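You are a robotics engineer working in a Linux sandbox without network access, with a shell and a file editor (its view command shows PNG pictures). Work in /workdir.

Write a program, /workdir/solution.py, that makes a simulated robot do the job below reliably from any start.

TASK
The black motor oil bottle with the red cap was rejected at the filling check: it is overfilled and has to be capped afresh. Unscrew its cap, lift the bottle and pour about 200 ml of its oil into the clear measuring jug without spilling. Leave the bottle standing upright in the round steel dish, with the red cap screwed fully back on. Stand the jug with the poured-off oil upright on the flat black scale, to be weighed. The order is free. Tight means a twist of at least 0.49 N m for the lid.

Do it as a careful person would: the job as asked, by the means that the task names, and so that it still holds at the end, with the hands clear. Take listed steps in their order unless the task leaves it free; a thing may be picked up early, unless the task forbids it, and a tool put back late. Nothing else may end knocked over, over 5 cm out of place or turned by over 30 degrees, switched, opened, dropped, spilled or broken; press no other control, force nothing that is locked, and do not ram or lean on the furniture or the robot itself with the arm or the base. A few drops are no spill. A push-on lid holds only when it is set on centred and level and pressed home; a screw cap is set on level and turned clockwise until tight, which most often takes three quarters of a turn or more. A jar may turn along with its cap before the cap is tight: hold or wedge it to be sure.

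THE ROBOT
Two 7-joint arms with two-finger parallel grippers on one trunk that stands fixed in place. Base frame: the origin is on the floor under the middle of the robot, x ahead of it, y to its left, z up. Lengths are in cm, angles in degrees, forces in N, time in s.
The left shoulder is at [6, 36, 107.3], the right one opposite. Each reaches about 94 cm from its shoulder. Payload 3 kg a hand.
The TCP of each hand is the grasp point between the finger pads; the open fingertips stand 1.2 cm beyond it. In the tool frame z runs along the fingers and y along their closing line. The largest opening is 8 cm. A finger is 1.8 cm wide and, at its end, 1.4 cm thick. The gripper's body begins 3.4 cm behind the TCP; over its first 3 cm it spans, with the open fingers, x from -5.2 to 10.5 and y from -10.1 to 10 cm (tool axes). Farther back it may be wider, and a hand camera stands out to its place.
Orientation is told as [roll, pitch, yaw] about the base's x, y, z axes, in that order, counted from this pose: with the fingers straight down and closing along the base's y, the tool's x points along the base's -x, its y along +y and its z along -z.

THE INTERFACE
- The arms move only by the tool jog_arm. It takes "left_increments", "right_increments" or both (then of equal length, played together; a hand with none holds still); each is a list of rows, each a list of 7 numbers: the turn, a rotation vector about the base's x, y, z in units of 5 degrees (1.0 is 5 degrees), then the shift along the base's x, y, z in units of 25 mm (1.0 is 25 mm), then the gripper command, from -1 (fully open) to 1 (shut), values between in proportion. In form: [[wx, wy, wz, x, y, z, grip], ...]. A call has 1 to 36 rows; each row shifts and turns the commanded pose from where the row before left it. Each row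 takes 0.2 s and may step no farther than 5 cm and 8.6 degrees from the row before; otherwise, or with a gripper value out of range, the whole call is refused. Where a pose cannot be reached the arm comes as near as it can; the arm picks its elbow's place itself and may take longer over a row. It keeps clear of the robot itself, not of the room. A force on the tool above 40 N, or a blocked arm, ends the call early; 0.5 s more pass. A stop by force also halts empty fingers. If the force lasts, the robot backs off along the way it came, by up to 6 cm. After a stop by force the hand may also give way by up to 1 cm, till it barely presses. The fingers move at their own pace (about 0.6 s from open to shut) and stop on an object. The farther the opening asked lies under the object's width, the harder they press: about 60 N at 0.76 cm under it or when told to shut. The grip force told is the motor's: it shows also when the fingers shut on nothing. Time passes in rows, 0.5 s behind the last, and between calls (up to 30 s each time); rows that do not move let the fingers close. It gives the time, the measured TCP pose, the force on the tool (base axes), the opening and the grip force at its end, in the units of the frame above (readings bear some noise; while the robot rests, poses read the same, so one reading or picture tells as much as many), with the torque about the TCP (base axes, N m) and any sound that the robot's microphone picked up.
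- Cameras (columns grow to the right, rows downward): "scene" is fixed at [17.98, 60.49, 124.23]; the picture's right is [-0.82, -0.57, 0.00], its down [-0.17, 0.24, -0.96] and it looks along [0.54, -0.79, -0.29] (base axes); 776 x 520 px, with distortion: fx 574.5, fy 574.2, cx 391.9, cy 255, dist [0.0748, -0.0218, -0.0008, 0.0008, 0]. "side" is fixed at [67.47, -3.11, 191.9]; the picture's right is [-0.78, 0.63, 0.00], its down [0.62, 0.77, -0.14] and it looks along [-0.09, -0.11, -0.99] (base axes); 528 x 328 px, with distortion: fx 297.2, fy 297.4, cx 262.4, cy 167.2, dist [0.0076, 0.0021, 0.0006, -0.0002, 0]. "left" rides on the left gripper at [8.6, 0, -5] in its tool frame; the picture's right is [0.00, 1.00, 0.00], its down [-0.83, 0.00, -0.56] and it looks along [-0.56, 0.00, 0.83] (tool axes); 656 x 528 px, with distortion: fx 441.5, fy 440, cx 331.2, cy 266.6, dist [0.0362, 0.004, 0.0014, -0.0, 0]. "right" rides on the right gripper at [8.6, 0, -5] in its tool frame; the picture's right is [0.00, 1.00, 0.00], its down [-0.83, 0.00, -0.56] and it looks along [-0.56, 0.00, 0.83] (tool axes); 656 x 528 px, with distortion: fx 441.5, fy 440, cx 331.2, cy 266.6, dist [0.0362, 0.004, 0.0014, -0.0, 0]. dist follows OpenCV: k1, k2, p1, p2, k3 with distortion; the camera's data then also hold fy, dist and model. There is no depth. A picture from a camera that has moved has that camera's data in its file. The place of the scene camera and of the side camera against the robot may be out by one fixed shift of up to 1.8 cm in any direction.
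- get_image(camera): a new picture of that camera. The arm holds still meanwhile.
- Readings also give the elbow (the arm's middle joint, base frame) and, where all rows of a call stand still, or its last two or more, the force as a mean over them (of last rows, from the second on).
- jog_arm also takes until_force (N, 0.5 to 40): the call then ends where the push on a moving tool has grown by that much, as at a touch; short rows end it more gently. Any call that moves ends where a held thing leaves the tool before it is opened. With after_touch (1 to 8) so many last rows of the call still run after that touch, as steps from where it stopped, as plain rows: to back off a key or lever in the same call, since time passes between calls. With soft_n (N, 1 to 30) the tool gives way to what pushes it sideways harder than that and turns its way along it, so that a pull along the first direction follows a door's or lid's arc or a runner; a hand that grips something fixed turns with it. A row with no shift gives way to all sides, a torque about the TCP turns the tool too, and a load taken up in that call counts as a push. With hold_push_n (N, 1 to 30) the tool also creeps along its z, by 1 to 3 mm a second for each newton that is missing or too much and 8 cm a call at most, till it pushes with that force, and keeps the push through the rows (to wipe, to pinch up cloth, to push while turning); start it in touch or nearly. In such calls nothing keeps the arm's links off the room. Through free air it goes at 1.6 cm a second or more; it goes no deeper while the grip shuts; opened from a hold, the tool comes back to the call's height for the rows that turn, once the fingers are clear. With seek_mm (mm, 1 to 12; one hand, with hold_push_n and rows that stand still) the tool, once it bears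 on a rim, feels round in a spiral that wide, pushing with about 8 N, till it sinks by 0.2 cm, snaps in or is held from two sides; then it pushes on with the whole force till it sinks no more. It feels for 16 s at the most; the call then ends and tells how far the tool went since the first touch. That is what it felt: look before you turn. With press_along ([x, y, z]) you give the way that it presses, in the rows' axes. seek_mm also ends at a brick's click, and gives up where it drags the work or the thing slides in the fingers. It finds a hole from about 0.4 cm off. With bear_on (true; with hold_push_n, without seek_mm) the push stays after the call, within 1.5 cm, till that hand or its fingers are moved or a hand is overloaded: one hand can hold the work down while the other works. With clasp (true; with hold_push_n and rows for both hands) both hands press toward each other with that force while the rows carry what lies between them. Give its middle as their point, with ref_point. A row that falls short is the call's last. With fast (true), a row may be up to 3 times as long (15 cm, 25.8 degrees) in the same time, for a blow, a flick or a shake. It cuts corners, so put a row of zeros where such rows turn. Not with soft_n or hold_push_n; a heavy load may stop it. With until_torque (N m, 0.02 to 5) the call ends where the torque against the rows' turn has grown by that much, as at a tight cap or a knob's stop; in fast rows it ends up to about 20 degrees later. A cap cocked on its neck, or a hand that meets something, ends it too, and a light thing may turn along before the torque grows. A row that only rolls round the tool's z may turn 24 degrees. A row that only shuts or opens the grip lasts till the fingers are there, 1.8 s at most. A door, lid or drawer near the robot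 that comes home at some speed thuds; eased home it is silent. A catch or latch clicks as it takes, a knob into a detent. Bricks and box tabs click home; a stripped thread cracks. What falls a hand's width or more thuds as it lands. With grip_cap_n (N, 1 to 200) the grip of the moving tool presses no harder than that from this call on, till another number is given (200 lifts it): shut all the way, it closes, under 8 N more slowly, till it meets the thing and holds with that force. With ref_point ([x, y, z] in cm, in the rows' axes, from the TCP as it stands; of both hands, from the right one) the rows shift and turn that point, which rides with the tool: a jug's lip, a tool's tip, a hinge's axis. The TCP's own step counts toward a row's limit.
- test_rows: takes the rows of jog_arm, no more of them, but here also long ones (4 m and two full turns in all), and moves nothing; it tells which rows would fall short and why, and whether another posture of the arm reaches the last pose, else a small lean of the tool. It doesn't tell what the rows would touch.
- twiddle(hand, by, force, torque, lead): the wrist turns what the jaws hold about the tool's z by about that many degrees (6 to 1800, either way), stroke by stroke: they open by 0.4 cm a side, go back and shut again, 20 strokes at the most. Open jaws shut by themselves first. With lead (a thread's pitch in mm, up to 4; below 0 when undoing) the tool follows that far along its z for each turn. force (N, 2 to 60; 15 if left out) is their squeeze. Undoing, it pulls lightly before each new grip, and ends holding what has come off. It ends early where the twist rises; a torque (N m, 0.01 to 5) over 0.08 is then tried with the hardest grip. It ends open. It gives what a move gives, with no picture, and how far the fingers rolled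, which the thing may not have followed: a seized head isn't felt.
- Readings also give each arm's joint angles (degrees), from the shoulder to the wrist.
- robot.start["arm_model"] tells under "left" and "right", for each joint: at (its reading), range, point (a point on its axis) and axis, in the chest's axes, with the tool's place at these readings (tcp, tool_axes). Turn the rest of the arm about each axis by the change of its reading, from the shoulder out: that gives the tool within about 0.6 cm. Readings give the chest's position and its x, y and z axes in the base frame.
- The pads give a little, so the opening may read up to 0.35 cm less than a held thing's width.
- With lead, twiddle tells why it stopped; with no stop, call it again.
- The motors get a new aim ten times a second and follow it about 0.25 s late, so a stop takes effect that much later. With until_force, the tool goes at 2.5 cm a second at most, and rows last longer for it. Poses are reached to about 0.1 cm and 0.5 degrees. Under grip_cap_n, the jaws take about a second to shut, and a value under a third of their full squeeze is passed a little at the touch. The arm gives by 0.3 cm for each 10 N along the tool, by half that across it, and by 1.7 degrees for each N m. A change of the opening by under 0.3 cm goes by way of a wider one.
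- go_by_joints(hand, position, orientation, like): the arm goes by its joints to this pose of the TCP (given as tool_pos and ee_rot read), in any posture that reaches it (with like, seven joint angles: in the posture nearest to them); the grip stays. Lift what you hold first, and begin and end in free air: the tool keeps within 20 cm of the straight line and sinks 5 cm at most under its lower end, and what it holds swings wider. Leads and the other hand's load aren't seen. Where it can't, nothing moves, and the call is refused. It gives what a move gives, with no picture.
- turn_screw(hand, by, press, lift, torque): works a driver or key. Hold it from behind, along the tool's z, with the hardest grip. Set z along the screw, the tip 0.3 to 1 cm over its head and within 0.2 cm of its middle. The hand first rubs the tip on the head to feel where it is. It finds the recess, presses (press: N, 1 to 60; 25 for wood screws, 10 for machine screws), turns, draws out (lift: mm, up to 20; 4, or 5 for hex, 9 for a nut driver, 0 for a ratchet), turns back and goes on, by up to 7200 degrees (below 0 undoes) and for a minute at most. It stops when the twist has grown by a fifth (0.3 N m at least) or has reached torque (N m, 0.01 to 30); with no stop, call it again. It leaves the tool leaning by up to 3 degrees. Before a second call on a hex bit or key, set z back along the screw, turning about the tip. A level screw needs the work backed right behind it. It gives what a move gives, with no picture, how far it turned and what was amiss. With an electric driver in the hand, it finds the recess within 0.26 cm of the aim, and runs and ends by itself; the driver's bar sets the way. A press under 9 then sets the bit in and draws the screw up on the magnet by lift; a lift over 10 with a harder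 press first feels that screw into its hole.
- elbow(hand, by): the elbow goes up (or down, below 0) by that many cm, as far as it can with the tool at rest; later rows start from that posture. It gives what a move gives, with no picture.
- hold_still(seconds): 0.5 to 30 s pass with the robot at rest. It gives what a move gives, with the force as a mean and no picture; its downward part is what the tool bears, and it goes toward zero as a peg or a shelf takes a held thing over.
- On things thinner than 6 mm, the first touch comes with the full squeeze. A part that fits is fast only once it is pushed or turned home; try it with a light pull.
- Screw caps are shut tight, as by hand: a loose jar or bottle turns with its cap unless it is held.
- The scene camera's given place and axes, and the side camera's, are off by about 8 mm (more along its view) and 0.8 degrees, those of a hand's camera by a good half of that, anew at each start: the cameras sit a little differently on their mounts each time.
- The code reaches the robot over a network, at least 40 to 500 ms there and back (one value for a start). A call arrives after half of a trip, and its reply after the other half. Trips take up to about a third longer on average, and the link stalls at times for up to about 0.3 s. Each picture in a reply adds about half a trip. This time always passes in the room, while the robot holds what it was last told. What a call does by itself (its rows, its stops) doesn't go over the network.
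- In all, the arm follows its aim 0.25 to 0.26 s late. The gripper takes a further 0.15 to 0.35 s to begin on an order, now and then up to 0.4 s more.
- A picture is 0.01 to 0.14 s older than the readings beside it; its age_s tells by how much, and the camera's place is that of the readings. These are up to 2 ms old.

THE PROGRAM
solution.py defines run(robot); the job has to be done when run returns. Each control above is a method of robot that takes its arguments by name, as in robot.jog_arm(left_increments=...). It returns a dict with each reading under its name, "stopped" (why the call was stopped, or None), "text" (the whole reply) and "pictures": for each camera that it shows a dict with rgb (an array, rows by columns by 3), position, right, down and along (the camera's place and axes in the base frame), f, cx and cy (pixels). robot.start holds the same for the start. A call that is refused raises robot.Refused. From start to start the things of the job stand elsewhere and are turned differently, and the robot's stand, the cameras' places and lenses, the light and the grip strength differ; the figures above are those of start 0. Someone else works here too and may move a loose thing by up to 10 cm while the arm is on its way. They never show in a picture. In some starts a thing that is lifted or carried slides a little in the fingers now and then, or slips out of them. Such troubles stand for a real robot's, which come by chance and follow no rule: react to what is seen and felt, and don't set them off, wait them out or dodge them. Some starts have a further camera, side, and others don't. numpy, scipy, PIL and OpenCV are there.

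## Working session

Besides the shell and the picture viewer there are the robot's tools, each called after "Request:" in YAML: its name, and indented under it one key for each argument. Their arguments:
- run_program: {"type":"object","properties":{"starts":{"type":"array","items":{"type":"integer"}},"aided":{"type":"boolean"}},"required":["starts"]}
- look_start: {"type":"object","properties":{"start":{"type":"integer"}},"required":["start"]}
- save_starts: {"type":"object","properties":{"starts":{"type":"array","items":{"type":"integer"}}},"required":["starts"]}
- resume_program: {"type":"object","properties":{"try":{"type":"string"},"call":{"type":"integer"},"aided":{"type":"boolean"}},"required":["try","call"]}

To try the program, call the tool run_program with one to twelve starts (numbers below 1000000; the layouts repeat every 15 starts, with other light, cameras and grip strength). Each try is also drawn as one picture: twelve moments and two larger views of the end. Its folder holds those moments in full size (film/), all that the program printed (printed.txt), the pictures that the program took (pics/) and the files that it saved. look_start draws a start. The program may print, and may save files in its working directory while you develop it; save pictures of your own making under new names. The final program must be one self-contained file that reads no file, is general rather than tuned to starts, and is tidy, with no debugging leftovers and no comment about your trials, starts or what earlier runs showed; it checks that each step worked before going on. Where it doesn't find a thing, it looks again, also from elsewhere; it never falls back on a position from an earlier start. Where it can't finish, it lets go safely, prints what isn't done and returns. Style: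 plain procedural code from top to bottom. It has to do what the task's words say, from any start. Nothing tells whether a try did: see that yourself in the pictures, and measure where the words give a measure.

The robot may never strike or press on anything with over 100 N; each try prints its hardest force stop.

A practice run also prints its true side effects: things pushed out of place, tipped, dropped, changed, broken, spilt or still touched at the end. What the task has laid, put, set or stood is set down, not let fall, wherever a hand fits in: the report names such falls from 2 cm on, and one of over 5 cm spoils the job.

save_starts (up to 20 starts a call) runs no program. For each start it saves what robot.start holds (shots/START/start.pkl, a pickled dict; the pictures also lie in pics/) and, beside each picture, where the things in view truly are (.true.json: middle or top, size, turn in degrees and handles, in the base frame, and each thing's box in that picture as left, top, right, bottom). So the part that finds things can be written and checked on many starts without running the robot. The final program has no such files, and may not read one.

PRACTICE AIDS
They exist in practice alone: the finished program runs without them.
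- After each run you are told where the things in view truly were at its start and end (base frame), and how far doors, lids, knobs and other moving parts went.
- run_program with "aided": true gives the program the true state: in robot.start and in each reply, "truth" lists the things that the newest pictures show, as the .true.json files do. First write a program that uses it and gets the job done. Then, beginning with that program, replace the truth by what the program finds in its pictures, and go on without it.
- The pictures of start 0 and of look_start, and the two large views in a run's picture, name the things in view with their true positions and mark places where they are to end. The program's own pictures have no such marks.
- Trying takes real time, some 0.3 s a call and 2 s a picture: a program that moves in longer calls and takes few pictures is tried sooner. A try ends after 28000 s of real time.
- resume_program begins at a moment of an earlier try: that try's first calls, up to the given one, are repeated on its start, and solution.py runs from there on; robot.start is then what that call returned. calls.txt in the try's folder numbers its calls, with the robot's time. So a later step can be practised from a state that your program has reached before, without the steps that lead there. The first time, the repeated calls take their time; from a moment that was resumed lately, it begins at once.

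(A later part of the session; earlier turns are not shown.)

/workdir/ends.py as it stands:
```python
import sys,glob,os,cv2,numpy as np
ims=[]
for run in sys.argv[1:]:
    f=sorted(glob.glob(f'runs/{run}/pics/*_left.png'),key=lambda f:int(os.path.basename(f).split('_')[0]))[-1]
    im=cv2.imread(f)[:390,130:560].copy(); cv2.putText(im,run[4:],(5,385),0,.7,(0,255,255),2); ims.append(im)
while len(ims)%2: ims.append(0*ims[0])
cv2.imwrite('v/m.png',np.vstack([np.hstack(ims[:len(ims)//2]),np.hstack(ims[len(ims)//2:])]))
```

View /workdir/v/m.png

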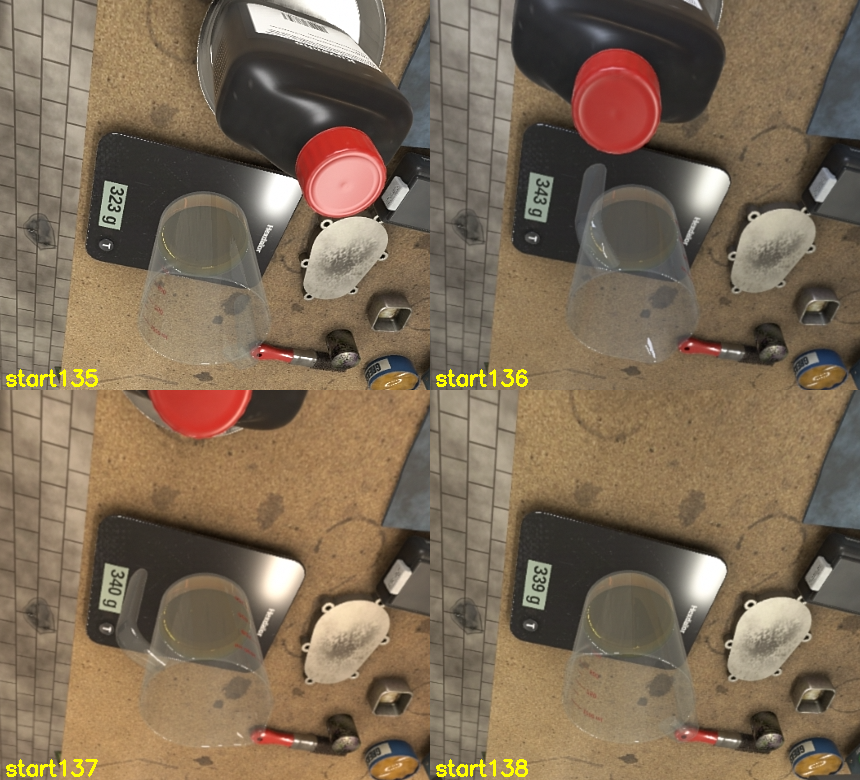

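Request:
run_program:
  starts: [139,140,141,142]

```text
start 139: the program ran to its end; ended at 580 s after 309 calls; force stops 0; side effects: none; picture: runs/031_start139/film.png
truly, at the start (base frame, cm): motor oil bottle middle [77.0, 0.0, 92.9], turned 0.0 degrees; measuring jug middle [72.0, -21.2, 87.2], turned -102.0 degrees; parts dish top [74.9, 31.8, 81.4], turned 172.0 degrees; parts scale pan top [76.8, 0.0, 81.8], turned -90.0 degrees; lid middle [77.0, 0.0, 103.3], turned 0.0 degrees; parts scale tare button middle [66.4, -5.5, 81.9], slid to -0.0 (shut 0.0, open 0.2); steel parts dish middle [74.9, 31.8, 82.1], turned 172.0 degrees
truly, at the end (base frame, cm): motor oil bottle middle [74.8, 31.9, 92.5], turned -1.0 degrees; measuring jug middle [77.8, -1.4, 89.0], turned -44.0 degrees; parts dish top [74.9, 31.8, 81.4], turned 172.0 degrees; parts scale pan top [76.8, 0.0, 81.8], turned -90.0 degrees; lid middle [74.8, 31.9, 103.0], turned 160.0 degrees; steel parts dish middle [74.9, 31.8, 82.1], turned 172.0 degrees
truly, parts that move: parts scale tare button slides from 0 (shut) to 2 (open) mm: -0 at the start, -0 to -0 on the way, -0 at the end; crankshaft turns from 0 (shut) to 360 (open) degrees: 0 at the start, 0 to 0 on the way, 0 at the end; battery pack latch turns from 0 (shut) to 14 (open) degrees: -0 at the start, -0 to -0 on the way, -0 at the end
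Done: about 202 ml poured.

start 140: the program ran to its end; ended at 556 s after 282 calls; force stops 0; side effects: none; picture: runs/031_start140/film.png
truly, at the start (base frame, cm): motor oil bottle middle [72.0, 5.0, 92.9], turned 0.0 degrees; measuring jug middle [72.0, -28.8, 87.2], turned 110.0 degrees; parts dish top [65.5, 46.4, 81.4], turned -78.0 degrees; parts scale pan top [71.8, 5.0, 81.8], turned -90.0 degrees; lid middle [72.0, 5.0, 103.3], turned 0.0 degrees
truly, at the end (base frame, cm): motor oil bottle middle [65.6, 46.6, 92.5], turned -1.0 degrees; measuring jug middle [70.5, 5.5, 89.0], turned 148.0 degrees; parts dish top [65.5, 46.4, 81.4], turned -78.0 degrees; parts scale pan top [71.8, 5.0, 81.8], turned -90.0 degrees; lid middle [65.6, 46.6, 103.0], turned 44.0 degrees; steel parts dish middle [65.5, 46.4, 82.1], turned -78.0 degrees
truly, parts that move: crankshaft turns from 0 (shut) to 360 (open) degrees: 0 at the start, 0 to 0 on the way, 0 at the end; engine spark plug turns from 0 (shut) to 360 (open) degrees: 0 at the start, 0 to 0 on the way, 0 at the end; parts scale tare button slides from 0 (shut) to 2 (open) mm: -0 at the start, -0 to -0 on the way, -0 at the end; battery pack latch turns from 0 (shut) to 14 (open) degrees: -0 at the start, -0 to -0 on the way, -0 at the end
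Done: about 184 ml poured.

start 141: the program ran to its end; ended at 613 s after 311 calls; force stops 0; side effects: none; picture: runs/031_start141/film.png
truly, at the start (base frame, cm): motor oil bottle middle [77.0, 5.0, 92.9], turned 0.0 degrees; measuring jug middle [72.4, -25.1, 87.2], turned 86.0 degrees; parts dish top [76.9, 24.3, 81.4], turned 90.0 degrees; parts scale pan top [76.8, 5.0, 81.8], turned -90.0 degrees; lid middle [77.0, 5.0, 103.3], turned 0.0 degrees; steel parts dish middle [76.9, 24.3, 82.1], turned 90.0 degrees; parts scale middle [75.0, 5.0, 80.9], turned -90.0 degrees
truly, at the end (base frame, cm): motor oil bottle middle [77.3, 24.3, 92.5], turned 1.0 degrees; measuring jug middle [75.7, 5.8, 89.0], turned 139.0 degrees; parts dish top [76.9, 24.3, 81.4], turned 90.0 degrees; parts scale pan top [76.8, 5.0, 81.8], turned -90.0 degrees; lid middle [77.3, 24.3, 103.0], turned -12.0 degrees
truly, parts that move: crankshaft turns from 0 (shut) to 360 (open) degrees: 0 at the start, 0 to 0 on the way, 0 at the end; engine spark plug turns from 0 (shut) to 360 (open) degrees: 0 at the start, 0 to 0 on the way, 0 at the end; parts scale tare button slides from 0 (shut) to 2 (open) mm: -0 at the start, -0 to -0 on the way, -0 at the end; battery pack latch turns from 0 (shut) to 14 (open) degrees: -0 at the start, -0 to -0 on the way, -0 at the end
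Done: about 195 ml poured.

start 142: the program ran to its end; ended at 586 s after 311 calls; force stops 0; side effects: none; picture: runs/031_start142/film.png
truly, at the start (base frame, cm): motor oil bottle middle [77.0, 0.0, 92.9], turned 0.0 degrees; measuring jug middle [74.7, -49.5, 87.2], turned -124.0 degrees; parts dish top [74.3, 20.5, 81.4], turned -109.0 degrees; parts scale pan top [76.8, 0.0, 81.8], turned -90.0 degrees; lid middle [77.0, 0.0, 103.3], turned 0.0 degrees; parts scale tare button middle [66.4, -5.5, 81.9], slid to -0.0 (shut 0.0, open 0.2); steel parts dish middle [74.3, 20.5, 82.1], turned -109.0 degrees; parts scale middle [75.0, 0.0, 80.9], turned -90.0 degrees
truly, at the end (base frame, cm): motor oil bottle middle [74.2, 20.6, 92.5], turned 0.0 degrees; measuring jug middle [77.0, -1.2, 89.0], turned -76.0 degrees; parts dish top [74.3, 20.5, 81.4], turned -108.0 degrees; parts scale pan top [76.8, 0.0, 81.8], turned -90.0 degrees; lid middle [74.2, 20.6, 103.0], turned 159.0 degrees; steel parts dish middle [74.3, 20.5, 82.1], turned -108.0 degrees
truly, parts that move: parts scale tare button slides from 0 (shut) to 2 (open) mm: -0 at the start, -0 to -0 on the way, -0 at the end; crankshaft turns from 0 (shut) to 360 (open) degrees: 0 at the start, 0 to 0 on the way, 0 at the end; battery pack latch turns from 0 (shut) to 14 (open) degrees: -0 at the start, -0 to -0 on the way, -0 at the end; centre stand turns from 85 (shut) to 0 (open) degrees: -0 at the start, -0 to -0 on the way, -0 at the end
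Done: about 192 ml poured.
```

```bash
cd /workdir; python ends.py 031_start139 031_start140 031_start141 031_start142; cmp solution.py v/final_029.py && echo same; grep -nE "note\(|open\(|truth|print" solution.py
```

```text
same
411:def ease_open(robot, hand, width):
426:    ease_open(robot, hand, width)
850:        ease_open(robot, "left", loads["left"]["width"])
966:        print(f"{step.__name__}: {trouble}")
990:            print(f"Not done: {', '.join(words for _, words in STEPS[number:])}.")
992:    print(f"Done: about {oil['poured'] / OIL_WEIGHT:.0f} ml poured.")
```

View /workdir/v/m.png

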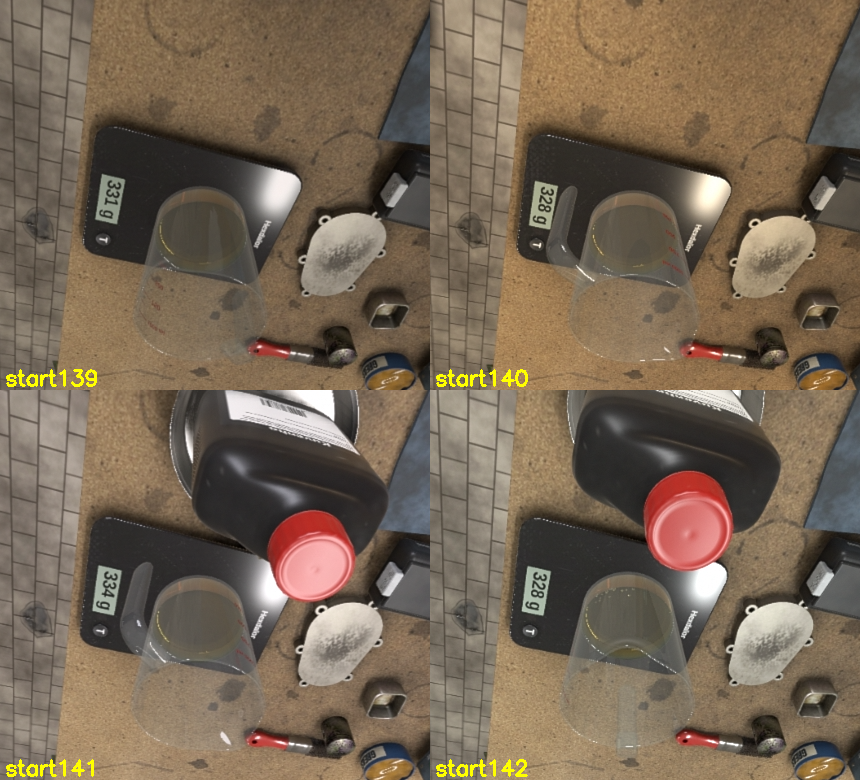

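View /workdir/runs/031_start140/film.png

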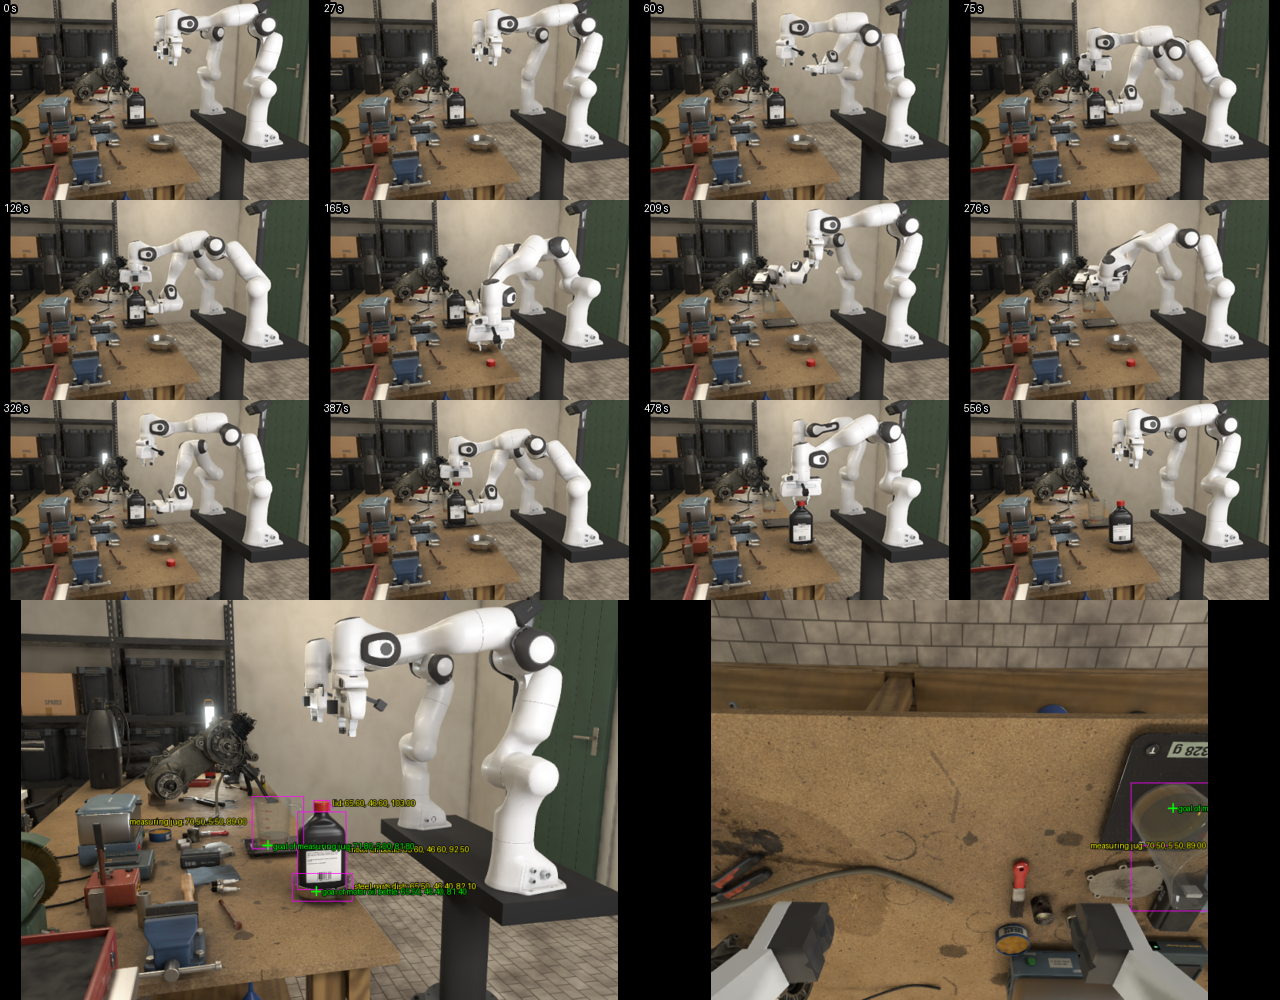

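```bash
cd /workdir; cmp solution.py v/final_029.py && python -m py_compile solution.py && echo final-ok
```

```text
final-ok
```

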